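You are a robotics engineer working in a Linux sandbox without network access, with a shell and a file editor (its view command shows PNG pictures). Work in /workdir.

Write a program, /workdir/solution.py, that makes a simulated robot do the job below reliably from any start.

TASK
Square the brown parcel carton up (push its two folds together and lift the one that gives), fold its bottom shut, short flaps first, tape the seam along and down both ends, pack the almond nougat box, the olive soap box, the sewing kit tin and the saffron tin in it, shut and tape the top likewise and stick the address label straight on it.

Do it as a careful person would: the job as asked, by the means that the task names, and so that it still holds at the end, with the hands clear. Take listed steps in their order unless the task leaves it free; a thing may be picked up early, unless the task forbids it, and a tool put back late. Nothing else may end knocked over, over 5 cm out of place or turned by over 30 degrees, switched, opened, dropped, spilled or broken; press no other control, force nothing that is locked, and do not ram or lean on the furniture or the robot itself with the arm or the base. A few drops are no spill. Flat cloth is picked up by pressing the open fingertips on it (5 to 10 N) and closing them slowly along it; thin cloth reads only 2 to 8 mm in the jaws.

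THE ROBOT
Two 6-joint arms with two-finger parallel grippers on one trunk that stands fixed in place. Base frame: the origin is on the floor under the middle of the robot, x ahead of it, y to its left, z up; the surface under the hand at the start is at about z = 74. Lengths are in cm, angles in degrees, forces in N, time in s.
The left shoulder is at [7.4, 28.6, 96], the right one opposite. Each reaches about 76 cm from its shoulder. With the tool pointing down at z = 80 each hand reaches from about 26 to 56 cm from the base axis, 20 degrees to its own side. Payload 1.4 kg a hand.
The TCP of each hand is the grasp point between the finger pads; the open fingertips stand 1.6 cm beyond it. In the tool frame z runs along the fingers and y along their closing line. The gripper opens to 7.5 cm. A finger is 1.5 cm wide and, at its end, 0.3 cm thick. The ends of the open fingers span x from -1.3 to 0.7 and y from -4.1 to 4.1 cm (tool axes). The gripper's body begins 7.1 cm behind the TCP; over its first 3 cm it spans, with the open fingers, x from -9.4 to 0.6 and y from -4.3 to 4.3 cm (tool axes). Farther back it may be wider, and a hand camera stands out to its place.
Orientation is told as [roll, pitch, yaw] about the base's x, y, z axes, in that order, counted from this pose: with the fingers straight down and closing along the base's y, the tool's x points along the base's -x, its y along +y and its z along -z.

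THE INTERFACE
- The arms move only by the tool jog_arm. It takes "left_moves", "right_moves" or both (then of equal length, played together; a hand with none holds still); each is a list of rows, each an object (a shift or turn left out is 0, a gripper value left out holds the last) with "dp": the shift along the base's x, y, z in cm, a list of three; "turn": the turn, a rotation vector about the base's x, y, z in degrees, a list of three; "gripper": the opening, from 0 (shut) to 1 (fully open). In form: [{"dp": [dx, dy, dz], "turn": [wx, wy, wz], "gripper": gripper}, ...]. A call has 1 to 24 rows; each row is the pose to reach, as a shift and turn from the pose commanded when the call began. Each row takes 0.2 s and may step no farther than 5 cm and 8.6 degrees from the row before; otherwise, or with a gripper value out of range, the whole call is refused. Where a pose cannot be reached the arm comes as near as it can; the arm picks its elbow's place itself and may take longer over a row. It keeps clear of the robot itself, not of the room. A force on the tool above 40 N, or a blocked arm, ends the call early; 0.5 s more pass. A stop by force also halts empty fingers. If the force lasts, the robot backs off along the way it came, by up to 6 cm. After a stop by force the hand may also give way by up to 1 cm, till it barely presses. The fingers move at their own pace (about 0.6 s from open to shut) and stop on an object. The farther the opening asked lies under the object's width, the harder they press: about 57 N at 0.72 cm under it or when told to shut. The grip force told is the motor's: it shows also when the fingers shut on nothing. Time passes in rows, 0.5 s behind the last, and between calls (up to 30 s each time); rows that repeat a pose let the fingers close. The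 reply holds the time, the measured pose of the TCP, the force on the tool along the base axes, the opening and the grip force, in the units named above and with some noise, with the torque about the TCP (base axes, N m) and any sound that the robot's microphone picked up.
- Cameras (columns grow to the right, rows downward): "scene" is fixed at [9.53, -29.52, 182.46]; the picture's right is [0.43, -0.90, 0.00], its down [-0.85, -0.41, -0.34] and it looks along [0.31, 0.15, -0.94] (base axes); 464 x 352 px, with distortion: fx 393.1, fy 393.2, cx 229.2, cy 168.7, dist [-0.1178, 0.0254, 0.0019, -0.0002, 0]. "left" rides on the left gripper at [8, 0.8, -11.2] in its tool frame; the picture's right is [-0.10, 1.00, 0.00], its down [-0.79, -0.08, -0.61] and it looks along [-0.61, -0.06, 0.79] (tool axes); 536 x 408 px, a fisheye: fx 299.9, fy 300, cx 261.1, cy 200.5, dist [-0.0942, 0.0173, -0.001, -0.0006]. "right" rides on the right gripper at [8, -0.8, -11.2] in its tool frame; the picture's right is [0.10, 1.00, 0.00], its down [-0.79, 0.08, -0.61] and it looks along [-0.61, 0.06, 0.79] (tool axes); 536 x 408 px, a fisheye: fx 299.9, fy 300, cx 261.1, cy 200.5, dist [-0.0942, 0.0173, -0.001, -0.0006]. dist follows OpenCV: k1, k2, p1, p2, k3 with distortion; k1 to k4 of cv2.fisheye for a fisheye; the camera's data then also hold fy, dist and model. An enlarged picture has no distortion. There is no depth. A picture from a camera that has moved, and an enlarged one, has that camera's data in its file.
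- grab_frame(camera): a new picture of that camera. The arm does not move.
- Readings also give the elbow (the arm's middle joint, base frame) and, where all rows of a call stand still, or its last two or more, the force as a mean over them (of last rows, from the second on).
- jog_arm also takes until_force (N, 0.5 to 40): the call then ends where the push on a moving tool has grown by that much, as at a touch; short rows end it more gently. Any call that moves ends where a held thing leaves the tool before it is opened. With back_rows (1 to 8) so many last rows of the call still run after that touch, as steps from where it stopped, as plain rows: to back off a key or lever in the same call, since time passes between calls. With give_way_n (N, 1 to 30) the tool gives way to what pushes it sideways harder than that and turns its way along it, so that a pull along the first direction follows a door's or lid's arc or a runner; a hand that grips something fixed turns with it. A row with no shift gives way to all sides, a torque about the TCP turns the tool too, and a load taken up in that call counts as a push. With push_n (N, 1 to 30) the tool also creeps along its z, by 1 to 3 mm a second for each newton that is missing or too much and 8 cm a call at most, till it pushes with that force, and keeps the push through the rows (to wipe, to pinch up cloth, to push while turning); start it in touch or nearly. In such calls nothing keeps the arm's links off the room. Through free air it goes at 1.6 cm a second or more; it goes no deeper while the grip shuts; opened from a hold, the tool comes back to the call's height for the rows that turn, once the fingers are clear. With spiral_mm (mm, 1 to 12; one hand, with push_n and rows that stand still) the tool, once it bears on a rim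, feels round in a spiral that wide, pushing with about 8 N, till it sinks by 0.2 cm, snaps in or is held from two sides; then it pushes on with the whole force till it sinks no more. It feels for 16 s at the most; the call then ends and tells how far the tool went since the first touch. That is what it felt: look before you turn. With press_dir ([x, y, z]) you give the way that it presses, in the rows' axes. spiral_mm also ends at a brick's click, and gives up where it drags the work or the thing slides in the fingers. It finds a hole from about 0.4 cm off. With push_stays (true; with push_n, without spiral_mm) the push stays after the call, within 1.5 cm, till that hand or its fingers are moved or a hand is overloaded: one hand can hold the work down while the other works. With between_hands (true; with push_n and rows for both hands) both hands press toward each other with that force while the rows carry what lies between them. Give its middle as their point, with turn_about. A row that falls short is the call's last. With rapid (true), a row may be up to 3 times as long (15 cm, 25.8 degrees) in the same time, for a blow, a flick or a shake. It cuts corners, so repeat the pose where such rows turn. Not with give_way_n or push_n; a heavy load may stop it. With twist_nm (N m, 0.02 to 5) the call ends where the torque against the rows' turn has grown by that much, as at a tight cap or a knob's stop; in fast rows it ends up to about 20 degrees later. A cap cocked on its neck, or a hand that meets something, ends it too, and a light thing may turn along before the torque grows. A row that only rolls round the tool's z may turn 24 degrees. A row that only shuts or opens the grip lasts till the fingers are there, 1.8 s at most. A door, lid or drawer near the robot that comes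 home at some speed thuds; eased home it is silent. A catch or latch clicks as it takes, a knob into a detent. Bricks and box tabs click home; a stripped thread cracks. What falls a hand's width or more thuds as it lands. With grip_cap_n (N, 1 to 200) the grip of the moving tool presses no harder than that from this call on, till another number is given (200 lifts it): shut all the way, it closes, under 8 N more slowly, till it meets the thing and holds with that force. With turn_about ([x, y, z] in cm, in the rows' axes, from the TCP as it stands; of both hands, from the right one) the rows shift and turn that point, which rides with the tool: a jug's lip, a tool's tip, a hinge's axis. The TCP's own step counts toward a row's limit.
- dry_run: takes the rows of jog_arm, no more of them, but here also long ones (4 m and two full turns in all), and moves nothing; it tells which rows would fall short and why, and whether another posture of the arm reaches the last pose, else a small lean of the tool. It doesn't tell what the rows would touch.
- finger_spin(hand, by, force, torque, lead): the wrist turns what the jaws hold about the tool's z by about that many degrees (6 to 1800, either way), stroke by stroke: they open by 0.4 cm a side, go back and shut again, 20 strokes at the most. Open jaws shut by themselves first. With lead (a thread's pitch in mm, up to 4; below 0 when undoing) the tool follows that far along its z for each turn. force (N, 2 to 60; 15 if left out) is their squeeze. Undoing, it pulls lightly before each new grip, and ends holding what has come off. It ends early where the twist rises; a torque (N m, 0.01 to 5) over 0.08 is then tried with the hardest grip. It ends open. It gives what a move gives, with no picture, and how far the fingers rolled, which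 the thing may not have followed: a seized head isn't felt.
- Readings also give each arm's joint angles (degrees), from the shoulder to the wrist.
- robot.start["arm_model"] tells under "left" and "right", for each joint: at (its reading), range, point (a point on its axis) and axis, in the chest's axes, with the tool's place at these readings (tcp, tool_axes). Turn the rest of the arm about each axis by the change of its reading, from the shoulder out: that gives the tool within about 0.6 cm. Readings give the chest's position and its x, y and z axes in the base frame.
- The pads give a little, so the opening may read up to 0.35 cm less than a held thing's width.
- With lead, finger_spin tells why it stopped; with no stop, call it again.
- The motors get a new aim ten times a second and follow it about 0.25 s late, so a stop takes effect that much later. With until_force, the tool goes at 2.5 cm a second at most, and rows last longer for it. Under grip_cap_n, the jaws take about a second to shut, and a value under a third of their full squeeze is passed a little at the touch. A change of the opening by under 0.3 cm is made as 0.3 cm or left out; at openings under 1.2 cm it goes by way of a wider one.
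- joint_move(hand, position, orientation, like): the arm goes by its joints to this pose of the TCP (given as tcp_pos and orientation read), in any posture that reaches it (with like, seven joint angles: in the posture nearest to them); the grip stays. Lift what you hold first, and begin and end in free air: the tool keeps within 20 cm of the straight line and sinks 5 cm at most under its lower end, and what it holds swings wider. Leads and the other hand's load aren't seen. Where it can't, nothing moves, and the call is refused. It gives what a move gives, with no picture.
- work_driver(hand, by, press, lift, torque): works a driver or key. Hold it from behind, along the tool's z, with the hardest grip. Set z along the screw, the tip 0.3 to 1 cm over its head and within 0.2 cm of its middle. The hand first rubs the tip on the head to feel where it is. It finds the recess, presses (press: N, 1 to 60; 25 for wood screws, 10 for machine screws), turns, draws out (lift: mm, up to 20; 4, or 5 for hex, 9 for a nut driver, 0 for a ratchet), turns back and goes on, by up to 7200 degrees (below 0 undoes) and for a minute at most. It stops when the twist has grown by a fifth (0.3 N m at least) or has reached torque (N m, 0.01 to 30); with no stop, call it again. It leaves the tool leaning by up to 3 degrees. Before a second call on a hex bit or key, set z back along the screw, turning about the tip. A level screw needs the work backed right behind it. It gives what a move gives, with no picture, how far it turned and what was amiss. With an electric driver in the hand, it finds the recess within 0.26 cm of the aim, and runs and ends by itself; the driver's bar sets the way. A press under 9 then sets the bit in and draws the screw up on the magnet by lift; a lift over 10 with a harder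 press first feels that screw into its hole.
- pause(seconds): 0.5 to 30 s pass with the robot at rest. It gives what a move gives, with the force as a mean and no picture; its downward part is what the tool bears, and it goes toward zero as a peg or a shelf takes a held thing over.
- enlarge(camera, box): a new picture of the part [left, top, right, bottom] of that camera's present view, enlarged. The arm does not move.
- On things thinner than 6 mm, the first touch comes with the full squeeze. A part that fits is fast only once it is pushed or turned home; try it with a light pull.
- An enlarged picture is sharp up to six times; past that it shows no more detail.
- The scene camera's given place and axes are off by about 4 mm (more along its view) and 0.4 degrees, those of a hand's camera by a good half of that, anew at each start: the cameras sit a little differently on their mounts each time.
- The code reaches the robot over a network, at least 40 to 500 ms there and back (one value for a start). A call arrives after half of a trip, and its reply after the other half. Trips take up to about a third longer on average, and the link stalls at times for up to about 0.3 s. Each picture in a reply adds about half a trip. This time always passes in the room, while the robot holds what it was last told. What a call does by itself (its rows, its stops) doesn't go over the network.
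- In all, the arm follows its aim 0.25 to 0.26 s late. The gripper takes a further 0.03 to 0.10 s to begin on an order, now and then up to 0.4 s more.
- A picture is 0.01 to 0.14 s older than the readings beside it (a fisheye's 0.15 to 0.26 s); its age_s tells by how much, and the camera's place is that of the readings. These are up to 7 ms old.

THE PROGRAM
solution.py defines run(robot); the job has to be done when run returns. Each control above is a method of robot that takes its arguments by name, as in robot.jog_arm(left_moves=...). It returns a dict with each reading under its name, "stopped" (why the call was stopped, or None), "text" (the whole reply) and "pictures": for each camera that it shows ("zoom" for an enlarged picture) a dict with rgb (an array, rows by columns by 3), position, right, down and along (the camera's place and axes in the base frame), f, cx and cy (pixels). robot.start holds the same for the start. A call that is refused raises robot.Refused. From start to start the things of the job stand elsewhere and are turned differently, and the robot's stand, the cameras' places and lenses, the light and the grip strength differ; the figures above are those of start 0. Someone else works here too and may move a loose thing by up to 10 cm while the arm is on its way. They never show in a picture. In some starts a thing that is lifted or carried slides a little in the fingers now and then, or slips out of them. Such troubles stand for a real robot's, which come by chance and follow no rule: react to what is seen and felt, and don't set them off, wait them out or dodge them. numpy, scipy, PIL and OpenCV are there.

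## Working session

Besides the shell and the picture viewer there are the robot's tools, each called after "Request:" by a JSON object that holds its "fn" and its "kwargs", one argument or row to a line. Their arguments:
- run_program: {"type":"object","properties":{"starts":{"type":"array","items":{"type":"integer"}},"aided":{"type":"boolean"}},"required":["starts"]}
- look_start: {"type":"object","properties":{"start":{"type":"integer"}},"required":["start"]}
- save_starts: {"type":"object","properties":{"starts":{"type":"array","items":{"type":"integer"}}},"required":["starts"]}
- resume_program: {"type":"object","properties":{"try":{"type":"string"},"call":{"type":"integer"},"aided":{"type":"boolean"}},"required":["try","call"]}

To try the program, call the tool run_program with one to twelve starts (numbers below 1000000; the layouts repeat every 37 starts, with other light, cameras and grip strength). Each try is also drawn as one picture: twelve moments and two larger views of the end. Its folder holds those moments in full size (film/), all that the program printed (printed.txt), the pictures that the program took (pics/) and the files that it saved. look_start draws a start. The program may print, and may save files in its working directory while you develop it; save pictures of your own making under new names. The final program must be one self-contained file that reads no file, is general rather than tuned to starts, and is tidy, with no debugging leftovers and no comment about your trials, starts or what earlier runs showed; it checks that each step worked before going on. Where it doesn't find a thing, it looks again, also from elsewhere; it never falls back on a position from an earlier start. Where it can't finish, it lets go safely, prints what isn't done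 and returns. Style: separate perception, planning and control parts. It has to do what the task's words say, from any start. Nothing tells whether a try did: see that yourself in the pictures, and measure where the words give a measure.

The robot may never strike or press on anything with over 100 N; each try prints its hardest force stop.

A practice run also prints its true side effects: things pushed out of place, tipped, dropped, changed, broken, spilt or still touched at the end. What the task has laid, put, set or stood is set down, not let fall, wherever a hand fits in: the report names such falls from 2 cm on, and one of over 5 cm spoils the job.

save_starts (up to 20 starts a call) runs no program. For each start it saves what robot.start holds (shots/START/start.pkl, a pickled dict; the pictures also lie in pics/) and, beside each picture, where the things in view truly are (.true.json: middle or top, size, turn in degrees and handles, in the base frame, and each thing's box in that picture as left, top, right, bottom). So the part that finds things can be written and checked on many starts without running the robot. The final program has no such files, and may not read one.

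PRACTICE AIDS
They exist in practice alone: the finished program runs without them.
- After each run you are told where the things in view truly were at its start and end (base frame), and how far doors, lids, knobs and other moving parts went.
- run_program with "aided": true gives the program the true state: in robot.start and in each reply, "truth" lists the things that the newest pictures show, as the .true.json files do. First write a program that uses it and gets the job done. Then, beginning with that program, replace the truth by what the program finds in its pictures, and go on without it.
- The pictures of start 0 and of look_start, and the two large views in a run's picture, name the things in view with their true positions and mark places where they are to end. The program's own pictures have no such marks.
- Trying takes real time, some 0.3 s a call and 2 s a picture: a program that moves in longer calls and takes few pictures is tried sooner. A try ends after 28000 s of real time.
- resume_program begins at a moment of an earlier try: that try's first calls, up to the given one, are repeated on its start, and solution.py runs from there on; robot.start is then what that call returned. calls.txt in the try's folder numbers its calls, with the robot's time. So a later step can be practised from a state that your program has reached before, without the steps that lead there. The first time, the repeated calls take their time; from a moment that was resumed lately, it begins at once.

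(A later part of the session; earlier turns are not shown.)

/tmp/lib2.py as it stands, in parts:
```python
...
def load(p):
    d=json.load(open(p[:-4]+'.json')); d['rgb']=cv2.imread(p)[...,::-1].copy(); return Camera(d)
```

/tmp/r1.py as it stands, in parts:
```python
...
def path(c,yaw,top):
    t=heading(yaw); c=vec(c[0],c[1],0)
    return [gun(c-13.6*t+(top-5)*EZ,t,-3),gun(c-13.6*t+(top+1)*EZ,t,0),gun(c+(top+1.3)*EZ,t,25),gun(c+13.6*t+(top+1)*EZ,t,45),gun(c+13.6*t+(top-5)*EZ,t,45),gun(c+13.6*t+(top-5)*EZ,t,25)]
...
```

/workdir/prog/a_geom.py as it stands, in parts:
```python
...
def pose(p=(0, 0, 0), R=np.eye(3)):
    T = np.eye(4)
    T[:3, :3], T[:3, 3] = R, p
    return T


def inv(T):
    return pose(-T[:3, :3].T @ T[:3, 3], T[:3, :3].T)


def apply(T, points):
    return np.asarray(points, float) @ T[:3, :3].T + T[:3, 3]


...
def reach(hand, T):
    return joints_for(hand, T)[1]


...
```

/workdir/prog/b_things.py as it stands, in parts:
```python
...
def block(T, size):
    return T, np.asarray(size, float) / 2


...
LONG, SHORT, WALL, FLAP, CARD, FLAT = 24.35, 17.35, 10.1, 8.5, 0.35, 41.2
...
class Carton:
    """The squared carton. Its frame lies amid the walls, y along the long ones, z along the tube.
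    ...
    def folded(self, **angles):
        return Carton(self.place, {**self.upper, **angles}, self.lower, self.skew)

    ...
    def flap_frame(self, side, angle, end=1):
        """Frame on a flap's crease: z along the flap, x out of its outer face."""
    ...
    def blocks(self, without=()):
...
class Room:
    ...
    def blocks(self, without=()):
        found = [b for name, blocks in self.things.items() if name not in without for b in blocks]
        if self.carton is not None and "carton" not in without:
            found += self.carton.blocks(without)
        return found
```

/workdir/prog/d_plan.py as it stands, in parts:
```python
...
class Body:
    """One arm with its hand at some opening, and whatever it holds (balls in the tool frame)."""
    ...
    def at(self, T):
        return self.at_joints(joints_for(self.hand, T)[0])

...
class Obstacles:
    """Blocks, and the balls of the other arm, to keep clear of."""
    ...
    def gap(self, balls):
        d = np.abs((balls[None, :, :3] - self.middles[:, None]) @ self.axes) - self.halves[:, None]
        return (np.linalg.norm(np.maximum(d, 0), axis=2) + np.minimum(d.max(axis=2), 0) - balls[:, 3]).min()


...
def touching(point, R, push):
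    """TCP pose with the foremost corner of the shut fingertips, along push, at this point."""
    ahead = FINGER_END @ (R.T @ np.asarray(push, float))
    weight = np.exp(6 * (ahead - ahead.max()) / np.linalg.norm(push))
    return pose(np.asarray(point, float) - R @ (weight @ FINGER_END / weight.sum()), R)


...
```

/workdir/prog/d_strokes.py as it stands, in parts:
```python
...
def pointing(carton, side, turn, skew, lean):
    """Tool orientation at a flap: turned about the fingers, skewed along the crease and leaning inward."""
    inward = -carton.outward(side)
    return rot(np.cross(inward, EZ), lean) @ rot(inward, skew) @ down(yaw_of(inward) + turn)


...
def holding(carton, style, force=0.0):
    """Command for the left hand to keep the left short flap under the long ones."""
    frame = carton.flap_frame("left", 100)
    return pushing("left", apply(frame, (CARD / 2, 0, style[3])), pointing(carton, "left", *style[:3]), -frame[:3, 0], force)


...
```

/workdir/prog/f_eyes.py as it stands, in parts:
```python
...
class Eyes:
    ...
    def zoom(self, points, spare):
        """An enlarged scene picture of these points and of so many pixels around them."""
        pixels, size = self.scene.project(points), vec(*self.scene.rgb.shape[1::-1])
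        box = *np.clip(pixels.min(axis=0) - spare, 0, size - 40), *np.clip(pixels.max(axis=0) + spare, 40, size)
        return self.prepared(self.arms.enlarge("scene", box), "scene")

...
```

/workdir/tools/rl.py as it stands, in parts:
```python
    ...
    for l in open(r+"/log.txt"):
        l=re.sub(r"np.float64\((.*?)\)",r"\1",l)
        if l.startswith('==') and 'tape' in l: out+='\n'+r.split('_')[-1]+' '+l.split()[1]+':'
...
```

```bash
cd /workdir; cat tools/dv.py; cat dev/log.py | cut -c1-200
```

```text
# recorded views
exec(open('/workdir/tools/lib.py').read())
from PIL import Image
_FILES={}
def cam_of(folder,n,name):
    if folder not in _FILES:
        N=[int(l.split()[0]) for l in open(folder+'/calls.txt') if l.split()[3] in ('grab_frame','enlarge')]
        F=sorted((f[:-4] for f in glob.glob(folder+'/pics/*.png') if '/000_' not in f),key=lambda f:int(f.split('/')[-1].split('_')[0]))
        assert len(N)==len(F),(folder,len(N),len(F)); _FILES[folder]=dict(zip(N,F))
    f=_FILES[folder][n]; assert f.endswith(name)
    d=json.load(open(f+'.json')); d['rgb']=np.array(Image.open(f+'.png').convert('RGB')); return Camera(d)
def views(tag=None,pat='*'):
    for folder in sorted(glob.glob(f'/workdir/data/{pat}')):
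        for v in pickle.load(open(folder+'/views.pkl','rb')):
            if tag is None or v['tag']==tag:
                v['folder']=folder; v['run']=folder.split('/')[-1]; v['start']=int(folder.split('start')[-1]); yield v
def cams(v): return {name:cam_of(v['folder'],n,name) for n,name in v['pics']}
def montage(ims,cols,w,path='/workdir/v/m.png'):
    h=int(w*ims[0].shape[0]/ims[0].shape[1]); W=Image.new('RGB',(w*cols,h*((len(ims)+cols-1)//cols)))
    for k,im in enumerate(ims): W.paste(Image.fromarray(np.clip(im,0,255).astype(np.uint8)).convert('RGB').resize((w,h),Image.LANCZOS),(w*(k%cols),h*(k//cols)))
    W.save(path)
def room_of(s):
    r=Room(); r.things,r.poses,r.near_edge=dict(s['things']),dict(s['poses']),s['near_edge']; r.gun_home=s.get('gun_home')
    r.carton=None if s['carton'] is None else Carton(*s['carton']); return r
src=open('/workdir/dev/log.py').read()
exec(src[src.index('def true_carton'):src.index('def rollrep')])
def scatter(d,title,xr=(-1.2,2),yr=(-1.6,1.2),S=360):
    im=np.full((S,S,3),255,np.uint8); px=lambda x,y:(int((x-xr[0])/(xr[1]-xr[0])*S),int(S-(y-yr[0])/(yr[1]-yr[0])*S))
    for g in np.arange(-3,3,0.5):
        c=(0,0,0) if g==0 else (210,210,210); cv2.line(im,px(g,-9),px(g,9),c); cv2.line(im,px(-9,g),px(9,g),c)
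    col=cv2.applyColorMap((np.clip((d[:,2]+2)/3,0,1)*255).astype(np.uint8)[None],cv2.COLORMAP_JET)[0][:,::-1]
    for p,c in zip(d,col): cv2.circle(im,px(p[0],p[1]),1,c.tolist(),-1)
    cv2.putText(im,title,(5,18),0,0.6,(0,0,0),1); cv2.rectangle(im,(0,0),(S-1,S-1),(0,0,0)); return im
_G={}
def prep(v,name,hide=True):
    C=cams(v); cam=C[name]; key=(v['run'],'scene' if name=='zoom' else name)
    if key not in _G:
        first=next(w for w in views(None,v['run']) if any(n==key[1] for _,n in w['pics'])); _G[key]=grey_of(cams(first)[key[1]])
    cam.grey=_G[key]
    if hide:
        for h in HANDS: cam.hide(limbs(h,v['at'][h],v['opening'][h])[:3 if h==name else 9])
        cam.hide(TRUNK)
    return cam
def overlay(cam,faces,col=(0,255,255),im=None):
    im=(255*(cam.rgb/255.)**0.7*(1-0.5*cam.hidden[...,None])).astype(np.uint8) if im is None else im
    for f in faces:
        P=np.vstack([np.linspace(a,b,8) for a,b in zip(f,np.roll(f,-1,0))]); cv2.polylines(im,[cv2.convexHull(np.round(cam.project(P)*16).astype(np.int32))],True,col,1,cv2.LINE_AA,4)
    return im
def label(im,s): cv2.putText(im,s,(4,22),0,0.7,(255,255,0),2); return im
def rect(T,sx,sy,z=0): return apply(T,np.c_[CORNERS*(sx/2,sy/2),np.full(4,z)])
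def eye(v,k=-1,hide=True):
    """k-th picture of a record made by the real Eyes, prepared as they did"""
    n,name=v['pics'][k]; cam=cam_of(v['folder'],n,name); key='scene' if name=='zoom' else name
    tp=f"/workdir/runs/{v['run']}/trace.pkl"
    if os.path.exists(tp):
        if tp not in _G: _G[tp]=pickle.load(open(tp,'rb'))
        e=[e for e in _G[tp] if e['n']<=n]
        if e and n!=v['n']: v=dict(v,at=e[-1]['at'],opening=e[-1]['opening'])
    b=v['before']; G=b['greys']; cam.grey=G[key] if key in G else grey_of(cam)
    BIAS.update(b.get('bias',dict.fromkeys(HANDS,UNBIASED)))
    if 'mounts' in b: cam.T=b['mounts'][key]@cam.T if key=='scene' else v['at'][key]@inv(as_read(key,v['at'][key]))@cam.T@b['mounts'][key]
    elif key=='scene': cam.T[:3,3]+=b['offset']
    if hide:
        cam.hide(TRUNK)
        for h in HANDS: cam.hide(limbs(h,v['at'][h],v['opening'][h])[:3 if h==name else None])
    return cam


# ---- development only: logging, truth, resuming ----
import pickle, traceback, time as _time
np.set_printoptions(suppress=True, linewidth=200, precision=2)
_LOG = open('log.txt', 'w')
def log(*a):
    print(*a, file=_LOG, flush=True)
def room_state(r):
    c = r.carton
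    return dict(things=dict(r.things), poses=dict(r.poses), gun_home=r.gun_home, near_edge=r.near_edge, carton=None if c is None else (c.place.copy(), dict(c.upper), c.lower, c.skew))
def set_room(r, s):
    r.things, r.poses, r.near_edge = dict(s['things']), dict(s['poses']), s['near_edge']
    r.gun_home = s.get('gun_home')
    r.carton = None if s['carton'] is None else Carton(*s['carton'])
def phase():
    st = [f.name for f in traceback.extract_stack()]
    return '/'.join([f for f in st if f not in ('<module>', 'call', 'play', 'move', 'grip', '<lambda>', 'run', '__init__', 'phase', '_run_module_as_main', 'outer', 'rep_carton', '<listcomp>', '_run_co
_Arms = Arms
class Arms(_Arms):
    def __init__(self, robot, room):
        super().__init__(robot, room)
        self.n = 0; self.views = []; self.pics = []; self.trace = []
        self.T = {}; self.merge()
    def merge(self):
        self.T.update(self.truth())
    def call(self, name, **k):
        r = super().call(name, **k); self.n += 1
        if r.get('pictures'): self.pics.append((self.n, list(r['pictures'])[0]))
        if r.get('heard') and r['heard'].replace('rip', '').strip(', '): log('  HEARD', self.n, phase(), r['heard'])
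        if r.get('stopped'): log('  STOP', self.n, phase(), r['stopped'][:110])
        for key in r:
            if 'out of reach' in key: log('  SHORT', self.n, phase(), key[:5], r[key][:110])
        return r
    def play(self, rows, grip=None, **o):
        s = super().play(rows, grip, **o)
        self.trace.append(dict(n=self.n, phase=phase(), t=self.state['time_s'], aim=dict(self.aim), at={h: self.at(h) for h in HANDS}, F={h: self.force(h) for h in HANDS},
                               opening={h: self.opening(h) for h in HANDS}, heard=list(self.heard), room=room_state(self.room), held=dict(self.held), weight=dict(self.weight)))
        return s
    def truth(self):
        return {t["name"].replace("brown parcel carton ", ""): t for t in self.state.get("truth", [])}
    def record(self, tag, **ctx):
        self.views.append(dict(tag=tag, n=self.n, pics=self.pics, truth=self.truth(), at={h: self.at(h) for h in HANDS}, opening={h: self.opening(h) for h in HANDS}, room=room_state(self.room), **ctx)
        self.pics = []
    def dump(self):
        pickle.dump(self.views, open('views.pkl', 'wb')); pickle.dump(self.trace, open('trace.pkl', 'wb'))
_route = route
def route(body, A, B, obstacles):
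    nodes, lack = _route(body, A, B, obstacles)
    if lack > 1.0: log('  route lacks', body.hand, phase(), round(lack, 1), len(nodes))
    return nodes, lack

def true_carton(T, old):
    """(place, corner, upper angles, lower angles) from the truth."""
    walls = [t for k, t in T.items() if k.endswith('wall')]
    F = [(k, vec(*t['pivot']), vec(*t['axis']), t['now']) for k, t in T.items() if k.endswith('flap')]
    if not F: return old.place, 90, {}, {}, -1, 0
    if walls: ax = vec(*walls[0]['axis'])
    else: ax = old.T[:3, 2]
    tilt = math.degrees(math.asin(min(1, abs(ax[2]))))
    model = Carton((*old.place[:3], 90 if tilt > 45 else 0), old.upper, old.lower)
    for it in range(3):
        pairs = []
        for k, p, a, now in F:
            short = k.split()[0] in ('left', 'right')
            c = [(np.linalg.norm(model.flap_frame(s, 0, e)[:3, 3] - p), s, e) for s in (('left', 'right') if short else ('near', 'far')) for e in (1, -1)]
            _, s, e = min(c); pairs.append((s, e, p, a, now))
        if tilt > 45: dy = np.mean([wrap(yaw_of(a) - yaw_of(model.flap_frame(s, 0, e)[:3, 1]), 180) for s, e, p, a, now in pairs])
        else: dy = wrap(yaw_of(ax) - model.yaw, 180)
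        model = model.moved(model.place + (0, 0, dy, 0))
        d = np.mean([p - model.flap_frame(s, 0, e)[:3, 3] for s, e, p, a, now in pairs], axis=0)
        model = model.moved(model.place + (d[0], d[1], 0, 0))
    w = (T.get('left wall') or T.get('right wall') or {}).get('now', 90)
    if tilt < 45 and 'inside' in T and not old.lower:
        c = T['inside']; p = np.r_[c['top'][:2], 0] + 4.5 * heading(model.yaw) - 8.6 * cosd(w) * heading(model.yaw + 90)
        if np.linalg.norm(p[:2] - model.place[:2]) < 3: model = model.moved((*p[:2], model.yaw, 0))
    return model.place, w, {s: round(now) for s, e, p, a, now in pairs if e == 1}, {s: round(now) for s, e, p, a, now in pairs if e == -1}, round(tilt), round(d[2], 1)
def true_gun(T, Y):
    t = T['red tape gun']; c = vec(*t['centre']); m = vec(*t['handles'][0]); d = c - m
    n = unit(np.cross(d, Y)); X = rot(n, -math.degrees(math.atan2(1.7, 9.4))) @ unit(d)
    return pose(c, np.column_stack([X, np.cross(n, X), n]))
def true_pose(T, name):
    if name == 'flat':
        c = T['inside']; yaw = c['yaw'] + 90
        return level(*(np.r_[c['top'][:2], 74] + 4.5 * heading(yaw) - 8.5 * heading(yaw + 90)), wrap(yaw, 180))
    t = T[{'gun': 'red tape gun', 'label': 'address label'}.get(name, name)]
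    return level(*t['centre'], t['yaw'] + 90 * (name == 'label'))
def rollrep(a, tag, grip=None):
    a.look('scene'); T = a.truth(); s = ''; a.pics.pop()
    tc = true_carton(T, a.room.carton); C = a.room.carton if tc is None else a.room.carton.moved(tc[0])
    if 'red tape gun' in T:
        G = inv(C.T) @ true_gun(T, a.at('left')[:3, 1]); r = apply(G, ROLLER)
        s = f's {-r[1]:.1f} n {r[0]:.1f} z {r[2] - TOP:.1f} g {math.degrees(math.asin(G[1, 0])):.0f} side {math.degrees(math.asin(G[0, 0])):.0f}'
    if grip is not None:
        G = inv(a.room.carton.T) @ a.at('left') @ inv(grip); r = apply(G, ROLLER)
        s += f' | read s {-r[1]:.1f} n {r[0]:.1f} z {r[2] - TOP:.1f} g {math.degrees(math.asin(G[1, 0])):.0f} side {math.degrees(math.asin(G[0, 0])):.0f}'
    log(f'  [{a.n}]', tag, s, '| box', None if tc is None else np.round(tc[0] - a.room.carton.place, 1)[:3], None if tc is None else [tc[2].get(k) for k in ('near', 'far')], *a.heard)
if globals().get('ROLLREP', False):
    _roll = Taping.roll
    def roll(self, stations, **o):
        r = _roll(self, stations, **o); rollrep(self.arms, str(tuple(round(float(v), 1) for v in stations[-1])), self.grip); return r
    Taping.roll = roll

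CAL = []; _cal = calibrate_arms
def calibrate_arms(views, flat):
    r = _cal(views, flat); CAL.append((len(r[-1]), round(float(np.median(r[-1])), 2))); return r
def r1(v): return np.round(np.asarray(v, float), 1).tolist()
def off_true(a, name, T):
    try: t = true_pose(a.truth(), name)
    except KeyError: return 'no truth'
    return f'err {r1((T - t)[:3, 3])} {wrap(yaw_of(T[:3, 0]) - yaw_of(t[:3, 0]), 360 if name == "gun" else 180):.0f}'
def watch(method, report):
    inner = getattr(Eyes, method)
    def outer(self, *args, **k):
        a = self.arms; before = dict(room=room_state(a.room), mounts=dict(self.mounts), bias=dict(BIAS), greys=dict(self.greys)); t0 = _time.process_time(); result = 'RAISED'
        try:
            result = inner(self, *args, **k); return result
        finally:
            keep = [x for x in args if not isinstance(x, Camera)]
            a.record(method, args=keep, result=None if isinstance(result, Camera) else result, before=before, phase=phase())
            try: text = result if isinstance(result, str) else report(a, self, before, result, *keep)
            except Exception as e: text = 'report failed ' + repr(e)
            if text is not None: log(f'  [{a.n}]', method, text, *([f'cpu {dt:.0f}'] if (dt := _time.process_time() - t0) > 8 else []))
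    outer.__name__ = method; setattr(Eyes, method, outer)
def rep_carton(a, e, before, result, *hands):
    new, old = a.room.carton, Carton(*before['room']['carton'])
    place, w, up, low, tilt, dz = true_carton(a.truth(), new)
    return f'{phase().split("/")[0]} {r1(new.place)} moved {r1((new.place - old.place)[:3])} err {r1((new.place - place)[:3])} corner {90 - new.skew:.0f}/{w} tilt {tilt} dz {dz} {up} {low if new.lower
def rep_grip(a, e, before, g, *args):
    T = a.truth(); s = f'{r1(g[:3, 3])} {rotvec(g[:3, :3])[1]:.1f}'
    if 'red tape gun' not in T: return s
    tool = a.at('left'); G = true_gun(T, tool[:3, 1]); t = inv(G) @ tool
    return s + f' true {r1(t[:3, 3])} {rotvec(t[:3, :3])[1]:.1f} roller err {r1(apply(tool @ inv(g), ROLLER) - apply(G, ROLLER))}'
def rep_roller(a, e, before, seen, grip, *args):
    T = a.truth(); tool = a.at('left'); C = inv(a.room.carton.T)[:3, :3]; read = apply(tool @ inv(grip), ROLLER)
    if 'red tape gun' not in T: return 'no truth ' + ('None' if seen is None else f'{r1(C @ (seen - read))}')
    true = apply(true_gun(T, tool[:3, 1]), ROLLER)
    return f'read err {r1(C @ (read - true))} seen err ' + ('None' if seen is None else f'{r1(C @ (seen - true))}') + f' true n {apply(inv(a.room.carton.T), true)[0]:.1f}'
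def rep_packed(a, e, before, result, name):
    T, C = a.truth(), inv(a.room.carton.T)
    return f'{result} ' + str([(k.split()[1], r1(apply(C, T[k]['centre'])), T[k].get('tilt')) for k in GOODS if k in T and k not in a.room.things])
def rep_stuck(a, e, before, result, place):
    t = a.truth().get('address label'); C = a.room.carton
    return ('None' if result is None else f'{r1(apply(inv(C.T), result[:3, 3]))} {wrap(yaw_of(result[:3, 0]) - C.yaw, 90):.0f}') + ('' if not t else f" true {r1(apply(inv(C.T), t['centre']))} {wrap(t[
seen_rep = lambda name: lambda a, e, before, T, *args: (n := name or args[-1]).split()[min(1, n.count(' '))] + (' UNSEEN' if T is None else f' {r1(T[:2, 3])} {yaw_of(T[:3, 0]):.0f} ' + off_true(a, n, 
watch('find', seen_rep(None)); watch('flat', seen_rep('flat')); watch('close_look', seen_rep(None))
watch('calibrate', lambda a, e, *x: f"{[r1(BIAS[h][:6]) for h in HANDS]} flat {off_true(a, 'flat', a.room.poses['flat'])} scene {r1(apply(e.mounts['scene'], (42, 0, 74)) - (42, 0, 74))} {CAL}"); watch
watch('goods', lambda a, e, *x: f'clutter {len(a.room.things["clutter"])}')
watch('carton', rep_carton); watch('gun_grip', rep_grip); watch('sight_roller', rep_roller); watch('flat_stays', lambda a, e, b, r: str(r)); watch('packed', rep_packed); watch('stuck_label', rep_stuck
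watch('gun_hangs', lambda a, e, b, r, g: None if r else 'False')
for m in ('flaps_stay', 'shows', 'bottom_up', 'taped', 'astray'): watch(m, lambda a, e, before, result, *args: f'{args} {result}')
watch('seam_covered', lambda a, e, b, r, close: f'close={close} {r}')
if globals().get('BOTH'):
    _sc, _fs = Eyes.seam_covered, Eyes.flaps_stay
    def seam_covered(self, close):
        r = _sc(self, close)
        if r and not close: _sc(self, True)
        return r
    def flaps_stay(self, sides, usual):
        r = _fs(self, sides, usual); keep = self.arms.room.carton
        self.carton(loose=sides, close=True); got = [int(self.room.carton.upper[s]) for s in sides]
        log('  close flaps', sides, got, min(got) > usual - 17); self.room.carton = keep
        return r
    Eyes.seam_covered, Eyes.flaps_stay = seam_covered, flaps_stay
watch('held_label', lambda a, e, before, M, near: 'None' if M is None else f'{r1((M @ near - near)[:3, 3])} {r1(rotvec(M[:3, :3]))}')

def run(robot):
    arms = Arms(robot, Room()); eyes = Eyes(arms); first, last = 0, globals().get('LAST', 99); snaps = {}
    R = globals().get('RESUME')
    if R:
        first, arms.n, arms.aim, arms.rests = R['step'], R['n'], R['aim'], R['rests']; set_room(arms.room, R['room']); eyes.__dict__.update(R['eyes']); BIAS.update(R['bias'])
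    try:
        for i, (what, step) in list(enumerate(STEPS))[first:last + 1]:
            snaps[i] = dict(step=i, n=arms.n, aim=dict(arms.aim), rests=dict(arms.rests), room=room_state(arms.room), eyes={k: v for k, v in eyes.__dict__.items() if k in ('mounts', 'greys')}, bias=di
            pickle.dump(snaps, open('snaps.pkl', 'wb'))
            log(f'== {i} {what} [{arms.n}] t{arms.state["time_s"]:.0f}')
            step(arms, eyes); arms.dump()
        i += 1
        snaps[i] = dict(step=i, n=arms.n, aim=dict(arms.aim), rests=dict(arms.rests), room=room_state(arms.room), eyes={k: v for k, v in eyes.__dict__.items() if k in ('mounts', 'greys')}, bias=dict(B
        pickle.dump(snaps, open('snaps.pkl', 'wb'))
        log(f'== done [{arms.n}] t{arms.state["time_s"]:.0f}')
    except Exception as e:
        log('FAILED', arms.n, repr(e), ' < '.join(f'{f.name}:{f.lineno}' for f in traceback.extract_tb(e.__traceback__)[::-1])); print('FAILED', what, repr(e))
        if isinstance(e, (Failure, robot.Refused)) and globals().get('LETGO'): let_go(arms, eyes)
    arms.dump()
```

```bash
cd /workdir; export OMP_NUM_THREADS=1 OPENBLAS_NUM_THREADS=1; sed -n '/== 9/,$p' runs/148_start68/log.txt | cut -c1-230; cat > /tmp/t13.py <<'E'
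exec(open('/workdir/tools/dv.py').read())
for run in sorted(glob.glob('/workdir/runs/14[3-8]_start*')):
    if not os.path.exists(run+'/trace.pkl'): continue
    TR=pickle.load(open(run+'/trace.pkl','rb'))
    E=[e for e in TR if e['phase'].startswith('fold_top/twist_in') and e['room']['carton'][1]['left']>60 and e['room']['carton'][1]['far']>0 and e['opening']['right']<2 ]
    E=[e for e,p in zip(E[1:],E) if e['t']-p['t']>3.5 and e['n']==p['n']+1 and e['room']['carton'][1]['near']==0][:2]
    for e in E:
        c=Carton(*e['room']['carton']); C=inv(c.T); L=C@e['at']['left']; balls=Body('left').at(e['at']['left'])[:-2]
        g=[Obstacles([block(c.flap_frame('near',a)@pose((0,0,FLAP/2)),(CARD,LONG,FLAP))]).gap(balls) for a in (0,30,50)]
        R=inv(c.flap_frame('near',0))@e['at']['right']
        print(run.split('/')[-1],e['n'],c.place[:3].round(),'Ltip',apply(L,(-.3,0,1.6)).round(1),'Lz',L[:3,2].round(1),'Lx',L[:3,0].round(1),'gaps',np.round(g,1),'o',e['opening']['right'],'FR',np.round(e['F']['right']),'FL',np.round(e['F']['left']))
E
python3 /tmp/t13.py
```

```text
== 9 fold the top shut [294] t909
  [297] carton fold_top [41.1, -5.2, -61.3, 90.0] moved [0.0, 0.0, 0.0] err [0.1, -0.1, -0.8] corner 90/90 tilt 90 dz -0.5 {'near': 1, 'left': 0, 'right': -1} {}
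  [306] carton fold_top [41.2, -5.2, -61.8, 90.0] moved [0.1, 0.0, -0.5] err [0.1, -0.0, -0.5] corner 90/90 tilt 90 dz -0.5 {'near': 1, 'right': 21, 'left': 0} {}
  [315] carton fold_top [41.0, -5.2, -63.8, 90.0] moved [-0.2, 0.0, -2.1] err [0.1, -0.2, -1.3] corner 90/90 tilt 90 dz -0.5 {'near': 1, 'right': 21, 'left': 21} {}
  [329] carton fold_top [41.0, -5.2, -63.2, 90.0] moved [0.0, 0.0, 0.6] err [0.0, -0.1, -0.2] corner 90/88.1 tilt 90 dz -0.2 {'left': 112, 'near': 1, 'far': 0, 'right': 102} {'left': 90, 'near': 90, 'far': 90}
  [340] carton fold_top [41.4, -6.0, -65.2, 90.0] moved [0.4, -0.8, -2.0] err [-0.0, -0.0, 0.4] corner 90/88.1 tilt 90 dz -0.2 {'left': 111, 'near': 1, 'far': 23, 'right': 102} {'left': 90, 'near': 90, 'far': 90}
  [351] carton fold_top [41.4, -5.5, -60.9, 90.0] moved [0.0, 0.5, 4.3] err [0.1, -0.3, 1.5] corner 90/88.1 tilt 90 dz -0.2 {'left': 112, 'far': 15, 'near': 15, 'right': 102} {'left': 90, 'far': 90, 'near': 90}
  [361] carton fold_top [41.7, -5.5, -59.0, 90.0] moved [0.2, 0.0, 1.9] err [0.3, -0.6, 0.1] corner 90/88.1 tilt 90 dz -0.2 {'left': 112, 'far': 12, 'near': 17, 'right': 102} {'left': 90, 'far': 90, 'near': 90}
  [372] carton fold_top [41.7, -4.7, -54.0, 90.0] moved [0.0, 0.8, 5.1] err [0.1, -0.2, 1.2] corner 90/88.1 tilt 90 dz -0.2 {'left': 112, 'far': 14, 'near': 18, 'right': 102} {'left': 90, 'far': 90, 'near': 90}
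  [381] carton fold_top [42.6, -4.1, -51.7, 90.0] moved [0.9, 0.6, 2.2] err [0.0, -0.1, 1.5] corner 90/88.1 tilt 90 dz -0.2 {'left': 111, 'far': 16, 'near': 18, 'right': 102} {'left': 90, 'far': 90, 'near': 90}
FAILED 381 Failure('the near flap slips from the fingers') twist_in:2350 < fold_top:2395 < run:2967
143_start11 348 [ 40.  -7. -63.] Ltip [0.  6.9 3. ] Lz [ 0.  -0.2 -1. ] Lx [-0.   1.  -0.2] gaps [ 3.5 -0.6 -0.2] o 0.27 FR [-1.  2.  4.] FL [-2. -1.  1.]
143_start36 332 [ 39.  -8. -65.] Ltip [1.3 6.6 2.8] Lz [ 0.3 -0.3 -0.9] Lx [-0.5  0.8 -0.4] gaps [ 2.8 -0.6  0.2] o 0.38 FR [-4. -2. 11.] FL [-3.  2. -2.]
144_start47 352 [ 42.   3. -50.] Ltip [-0.1  6.4  3. ] Lz [-0.  -0.2 -1. ] Lx [-0.   1.  -0.2] gaps [ 4.1 -0.  -0.2] o 0.27 FR [-1.  2.  4.] FL [-1. -1.  1.]
144_start59 373 [ 37.  -1. -51.] Ltip [-0.5  6.   2.5] Lz [ 0.  -0.5 -0.8] Lx [-0.   0.8 -0.5] gaps [ 3.2 -0.7 -0.3] o 0.3 FR [-1.  2.  4.] FL [-1. -2.  0.]
144_start66 349 [ 42.  -4. -55.] Ltip [-0.4  6.7  2.7] Lz [-0.  -0.2 -1. ] Lx [-0.   1.  -0.2] gaps [ 3.8 -0.4 -0.2] o 0.27 FR [0. 0. 4.] FL [ 1. -2.  0.]
145_start49 355 [ 42.   0. -51.] Ltip [-0.5  6.5  3. ] Lz [ 0.  -0.2 -1. ] Lx [-0.   1.  -0.2] gaps [ 3.7 -0.4 -0.1] o 0.29 FR [0. 2. 5.] FL [-2. -0.  2.]
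145_start59 399 [ 38.  -1. -52.] Ltip [-0.6  6.2  2.7] Lz [ 0.  -0.5 -0.8] Lx [-0.   0.8 -0.5] gaps [ 3.3 -0.5 -0.2] o 0.3 FR [1. 4. 3.] FL [ 1. -1.  1.]
147_start31 344 [ 43.  -6. -64.] Ltip [-2.3  5.2  2.1] Lz [ 0.1 -0.2 -1. ] Lx [-0.6  0.8 -0.2] gaps [-0.4 -1.  -0.1] o 1.62 FR [-7.  4. 14.] FL [-0. -2.  0.]
147_start31 355 [ 43.  -6. -56.] Ltip [-0.9  4.9  1.9] Lz [ 0.1 -0.2 -1. ] Lx [-0.5  0.8 -0.2] gaps [ 0.9 -1.2 -0.4] o 1.36 FR [-10.   3.  18.] FL [ 1. -5.  2.]
147_start4 346 [ 37.  -3. -53.] Ltip [-0.1  6.3  3.1] Lz [ 0.  -0.5 -0.8] Lx [ 0.   0.8 -0.5] gaps [ 3.8 -0.2 -0.2] o 0.29 FR [-1.  0.  4.] FL [ 0. -1.  1.]
147_start9 364 [ 41.  -2. -55.] Ltip [-0.9  6.6  2.6] Lz [-0.  -0.2 -1. ] Lx [-0.   1.  -0.2] gaps [ 3.3 -0.8 -0.1] o 0.28 FR [0. 1. 5.] FL [-3. -0. -0.]
148_start16 341 [ 42.   5. -48.] Ltip [-0.   6.6  3.2] Lz [-0.  -0.2 -1. ] Lx [-0.   1.  -0.2] gaps [ 4.2 -0.  -0.1] o 0.27 FR [-2.  1. 10.] FL [ 0. -1.  2.]
148_start23 333 [ 42.   2. -53.] Ltip [-0.5  6.5  3. ] Lz [ 0.  -0.2 -1. ] Lx [-0.   1.  -0.2] gaps [ 3.4 -0.8 -0.1] o 0.29 FR [-3.  3.  8.] FL [ 2. -2.  1.]
148_start26 360 [ 42.   1. -53.] Ltip [0.  6.6 3.1] Lz [-0.  -0.2 -1. ] Lx [-0.   1.  -0.2] gaps [ 4.3  0.1 -0.2] o 0.3 FR [-1.  1.  6.] FL [-0. -2.  2.]
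148_start27 333 [ 42.  -1. -52.] Ltip [-0.3  6.7  2.9] Lz [ 0.  -0.2 -1. ] Lx [-0.   1.  -0.2] gaps [ 3.7 -0.5 -0.2] o 0.29 FR [-4.  3.  9.] FL [-1. -3.  0.]
148_start32 378 [ 42.   3. -51.] Ltip [-0.   6.6  2.9] Lz [-0.  -0.2 -1. ] Lx [ 0.   1.  -0.2] gaps [ 4.3  0.2 -0.2] o 0.28 FR [-1.  2.  4.] FL [-0. -1.  2.]
148_start33 364 [ 40.   6. -46.] Ltip [0.  6.4 3. ] Lz [-0.  -0.2 -1. ] Lx [-0.   1.  -0.2] gaps [ 4.2  0.  -0.2] o 0.29 FR [-2.  0.  7.] FL [ 0. -2.  1.]
148_start34 350 [ 39.   6. -42.] Ltip [1.7 6.7 4.6] Lz [ 0.1 -0.5 -0.8] Lx [ 0.1  0.8 -0.5] gaps [5.1 1.1 0.5] o 0.32 FR [-4.  0.  9.] FL [ 1. -2.  4.]
148_start41 356 [ 37.  -3. -55.] Ltip [-0.2  6.4  3. ] Lz [ 0.1 -0.5 -0.8] Lx [-0.   0.8 -0.5] gaps [ 3.4 -0.4 -0.1] o 0.3 FR [-3.  2.  9.] FL [ 2. -4.  1.]
148_start6 347 [ 42.  -1. -58.] Ltip [-0.4  5.7  2.6] Lz [ 0.  -0.2 -1. ] Lx [-0.   1.  -0.2] gaps [ 3.7 -0.5 -0.2] o 0.31 FR [-1.  2.  8.] FL [ 1. -5.  2.]
148_start68 345 [ 41.  -6. -65.] Ltip [-0.6  5.   2.2] Lz [ 0.2 -0.2 -1. ] Lx [-0.5  0.8 -0.3] gaps [ 0.5 -1.3 -0.3] o 1.36 FR [-7.  2. 16.] FL [-1. -2. -0.]
148_start68 356 [ 41.  -5. -61.] Ltip [0.2 4.7 2. ] Lz [ 0.2 -0.2 -1. ] Lx [-0.5  0.9 -0.2] gaps [ 1.6 -0.5  0. ] o 1.09 FR [-8.  3. 15.] FL [ 4. -5. -1.]
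```

```bash
cd /workdir; ls runs/148_start68/film; python3 - <<'E'
from PIL import Image
import glob
fs=sorted(glob.glob('/workdir/runs/148_start68/pics/*zoom.png'),key=lambda f:int(f.split('/')[-1].split('_')[0]))[-4:]
W=Image.new('RGB',(1400,1060))
for k,f in enumerate(fs): W.paste(Image.open(f).convert('RGB').resize((700,530)),(700*(k%2),530*(k//2)))
W.save('/workdir/v/m.png')
E
```

```text
00_0s.png
01_35s.png
02_70s.png
03_96s.png
04_165s.png
05_271s.png
06_385s.png
07_549s.png
08_757s.png
09_892s.png
10_1050s.png
11_1203s.png
```

View /workdir/v/m.png

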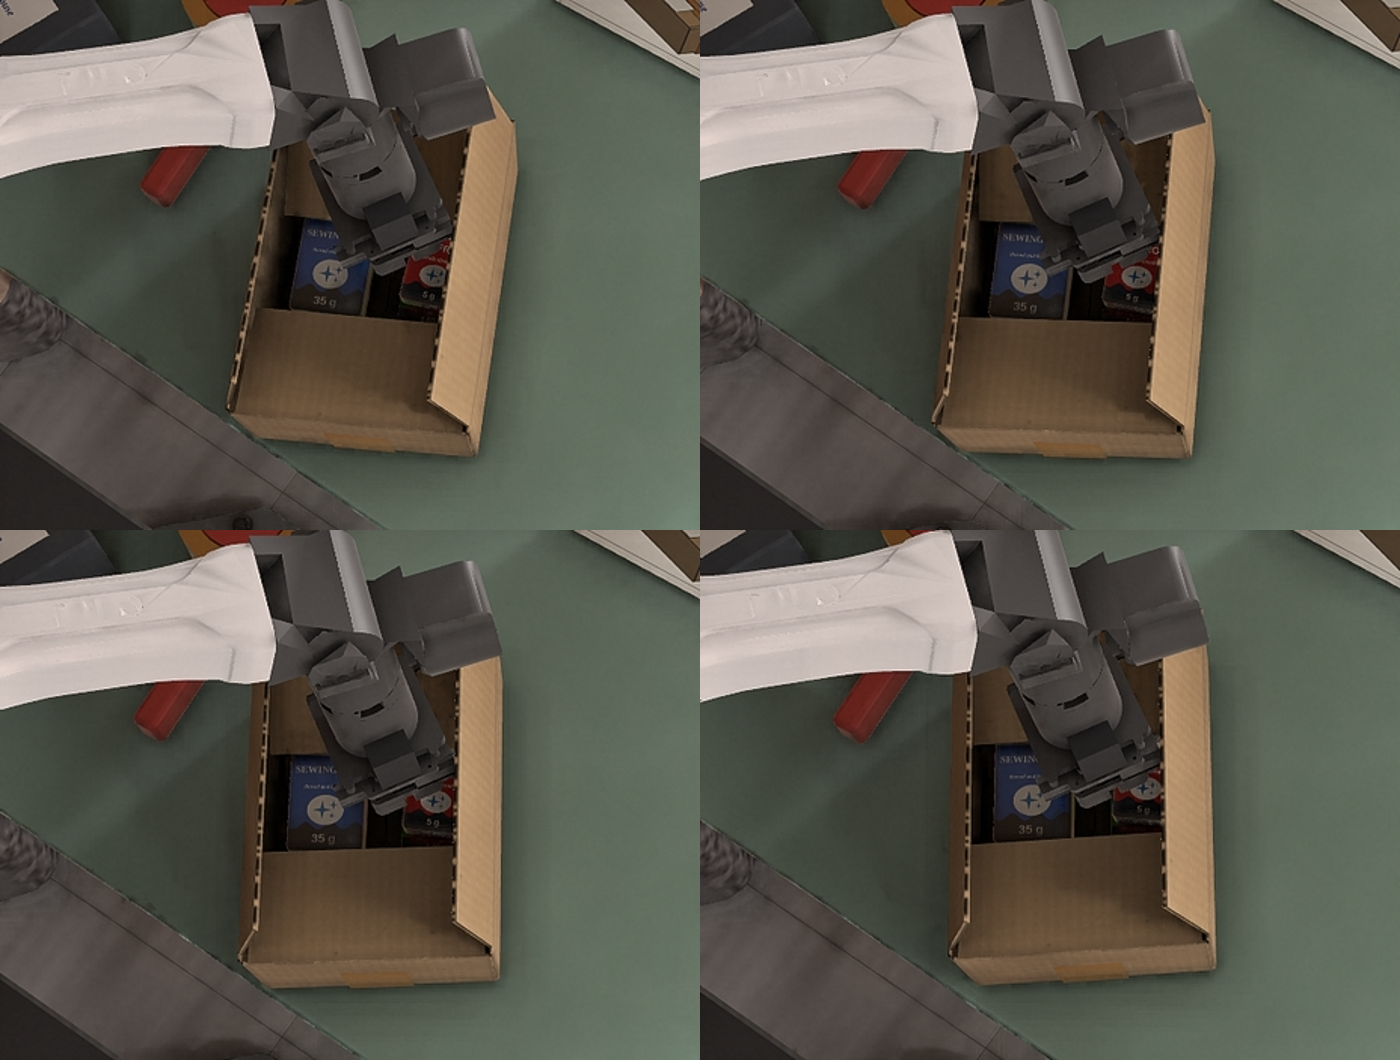

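```bash
cd /workdir; export OMP_NUM_THREADS=1 OPENBLAS_NUM_THREADS=1; cat > /tmp/t14.py <<'E'
exec(open('/workdir/tools/dv.py').read())
def hold(c,style,ang):
    frame = c.flap_frame("left", ang)
    return touching(apply(frame, (CARD / 2, 0, style[3])), pointing(c, "left", *style[:3]), -frame[:3, 0])
body=Body('left',tips=False)
for place in ((41,-5,-63),(42,2,-50),(37,-2,-52),(39,8,-39)):
    c=Carton((*place,90),0,90)
    sw=Obstacles([block(c.flap_frame(s,a)@pose((3,0,FLAP/2)),(6+CARD,LONG,FLAP)) for s in ('near','far') for a in (20,30,40,50)])
    own=Obstacles(c.folded(left=110).blocks(('near','far','right')))
    res=[]
    for turn in (-30,-15,-8,0,8,15,30,165,180,195):
        for skew in (0,-10,10):
            for lean in (-10,0,10,20,35,45,55,65):
                for lever in (6,4.5):
                    st=(turn,skew,lean,lever); T=hold(c,st,110); B=body.at(T)[:-2]
                    res.append((round(sw.gap(B),1),round(own.gap(B),1),round(min(reach('left',T),reach('left',holding(c,st,7)))),st))
    print(place)
    print('  best',sorted([r for r in res if r[2]>2 and r[1]>0.3],reverse=True)[:8])
    print('  turn0',[r for r in res if r[3][:2]==(0,0) and r[3][2]>=10])
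    print('  turn15/30',[r for r in res if r[3][:2] in ((15,0),(30,0)) and r[3][2] in (10,35,55) and r[3][3]==6])
E
python3 /tmp/t14.py | sed 's/np.float64//g'
```

```text
(41, -5, -63)
  best [((-0.6), (2.8), 7, (0, 0, 0, 4.5)), ((-1.0), (2.8), 8, (0, 0, 0, 6)), ((-1.3), (2.7), 4, (195, 0, -10, 4.5)), ((-1.5), (2.9), 9, (0, 0, -10, 4.5)), ((-1.6), (2.9), 11, (0, 0, -10, 6)), ((-1.6), (2.8), 5, (8, 0, 0, 4.5)), ((-1.6), (2.7), 8, (195, 0, -10, 6)), ((-1.6), (2.5), 7, (30, 10, 10, 4.5))]
  turn0 [((-1.0), (2.6), -2, (0, 0, 10, 6)), ((-1.0), (2.6), -8, (0, 0, 10, 4.5)), ((-2.6), (2.2), -11, (0, 0, 20, 6)), ((-2.6), (2.2), -15, (0, 0, 20, 4.5)), ((-4.2), (1.7), -29, (0, 0, 35, 6)), ((-4.2), (1.7), -35, (0, 0, 35, 4.5)), ((-4.5), (0.8), -43, (0, 0, 45, 6)), ((-4.2), (0.5), -48, (0, 0, 45, 4.5)), ((-4.7), (-0.1), -57, (0, 0, 55, 6)), ((-4.5), (0.5), -62, (0, 0, 55, 4.5)), ((-5.5), (-0.5), -70, (0, 0, 65, 6)), ((-5.0), (-0.3), -76, (0, 0, 65, 4.5))]
  turn15/30 [((-1.5), (2.4), -7, (15, 0, 10, 6)), ((-4.3), (1.4), -36, (15, 0, 35, 6)), ((-4.6), (0.4), -62, (15, 0, 55, 6)), ((-2.1), (2.2), -13, (30, 0, 10, 6)), ((-4.3), (1.3), -42, (30, 0, 35, 6)), ((-4.7), (-0.1), -69, (30, 0, 55, 6))]
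(42, 2, -50)
  best [((-0.6), (2.8), 12, (0, 0, 0, 4.5)), ((-0.6), (2.4), 16, (180, 0, 0, 4.5)), ((-0.7), (2.6), 13, (8, 0, 10, 4.5)), ((-0.7), (2.6), 8, (0, 0, 10, 4.5)), ((-0.8), (2.0), 6, (180, 0, 10, 4.5)), ((-0.9), (2.7), 22, (180, 0, -10, 4.5)), ((-0.9), (2.3), 4, (0, 0, 20, 4.5)), ((-1.0), (2.8), 14, (0, 0, 0, 6))]
  turn0 [((-1.0), (2.6), 10, (0, 0, 10, 6)), ((-0.7), (2.6), 8, (0, 0, 10, 4.5)), ((-1.3), (2.3), 5, (0, 0, 20, 6)), ((-0.9), (2.3), 4, (0, 0, 20, 4.5)), ((-1.0), (1.8), -13, (0, 0, 35, 6)), ((-1.1), (1.7), -20, (0, 0, 35, 4.5)), ((-2.4), (1.3), -25, (0, 0, 45, 6)), ((-1.9), (1.3), -26, (0, 0, 45, 4.5)), ((-3.4), (1.0), -33, (0, 0, 55, 6)), ((-3.0), (1.1), -34, (0, 0, 55, 4.5)), ((-3.6), (1.0), -42, (0, 0, 65, 6)), ((-3.1), (0.9), -43, (0, 0, 65, 4.5))]
  turn15/30 [((-1.7), (2.5), 14, (15, 0, 10, 6)), ((-2.1), (1.5), -18, (15, 0, 35, 6)), ((-2.9), (0.8), -32, (15, 0, 55, 6)), ((-2.8), (2.4), 11, (30, 0, 10, 6)), ((-2.3), (1.2), -17, (30, 0, 35, 6)), ((-3.6), (0.7), -36, (30, 0, 55, 6))]
(37, -2, -52)
  best [((-0.5), (0.4), 12, (165, 10, 35, 4.5)), ((-0.6), (2.8), 18, (0, 0, 0, 4.5)), ((-0.6), (2.4), 21, (180, 0, 0, 4.5)), ((-0.7), (2.6), 18, (8, 0, 10, 4.5)), ((-0.7), (2.6), 14, (0, 0, 10, 4.5)), ((-0.7), (2.6), 6, (-8, 0, 10, 4.5)), ((-0.7), (1.5), 7, (180, 0, 20, 4.5)), ((-0.8), (2.0), 15, (180, 0, 10, 4.5))]
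  turn0 [((-1.0), (2.6), 16, (0, 0, 10, 6)), ((-0.7), (2.6), 14, (0, 0, 10, 4.5)), ((-1.3), (2.3), 11, (0, 0, 20, 6)), ((-0.9), (2.3), 9, (0, 0, 20, 4.5)), ((-1.0), (1.8), 2, (0, 0, 35, 6)), ((-0.7), (1.8), -1, (0, 0, 35, 4.5)), ((-1.4), (1.3), -11, (0, 0, 45, 6)), ((-0.1), (1.3), -19, (0, 0, 45, 4.5)), ((-1.4), (0.8), -30, (0, 0, 55, 6)), ((-1.4), (0.8), -31, (0, 0, 55, 4.5)), ((-1.6), (0.6), -39, (0, 0, 65, 6)), ((-1.8), (0.7), -41, (0, 0, 65, 4.5))]
  turn15/30 [((-1.7), (2.5), 19, (15, 0, 10, 6)), ((-1.8), (1.5), -1, (15, 0, 35, 6)), ((-1.6), (0.6), -29, (15, 0, 55, 6)), ((-2.8), (2.4), 17, (30, 0, 10, 6)), ((-2.5), (1.3), -7, (30, 0, 35, 6)), ((-2.0), (0.4), -28, (30, 0, 55, 6))]
(39, 8, -39)
  best [((-0.5), (0.5), 8, (195, 0, 35, 4.5)), ((-0.5), (0.5), 4, (165, 0, 35, 4.5)), ((-0.5), (0.4), 22, (165, 10, 35, 4.5)), ((-0.6), (2.8), 19, (0, 0, 0, 4.5)), ((-0.6), (2.4), 30, (180, 0, 0, 4.5)), ((-0.7), (2.6), 22, (8, 0, 10, 4.5)), ((-0.7), (2.6), 14, (0, 0, 10, 4.5)), ((-0.7), (2.6), 6, (-8, 0, 10, 4.5))]
  turn0 [((-1.0), (2.6), 16, (0, 0, 10, 6)), ((-0.7), (2.6), 14, (0, 0, 10, 4.5)), ((-1.3), (2.3), 11, (0, 0, 20, 6)), ((-0.9), (2.3), 9, (0, 0, 20, 4.5)), ((-1.0), (1.8), 1, (0, 0, 35, 6)), ((-0.7), (1.8), -1, (0, 0, 35, 4.5)), ((-1.4), (1.3), -7, (0, 0, 45, 6)), ((-0.1), (1.3), -9, (0, 0, 45, 4.5)), ((-0.7), (0.8), -16, (0, 0, 55, 6)), ((-0.1), (0.8), -18, (0, 0, 55, 4.5)), ((-0.1), (0.3), -28, (0, 0, 65, 6)), ((0.2), (0.3), -34, (0, 0, 65, 4.5))]
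  turn15/30 [((-1.7), (2.5), 28, (15, 0, 10, 6)), ((-1.8), (1.5), 12, (15, 0, 35, 6)), ((-1.3), (0.5), -13, (15, 0, 55, 6)), ((-2.8), (2.4), 26, (30, 0, 10, 6)), ((-2.5), (1.3), 10, (30, 0, 35, 6)), ((-2.4), (0.3), -16, (30, 0, 55, 6))]
```

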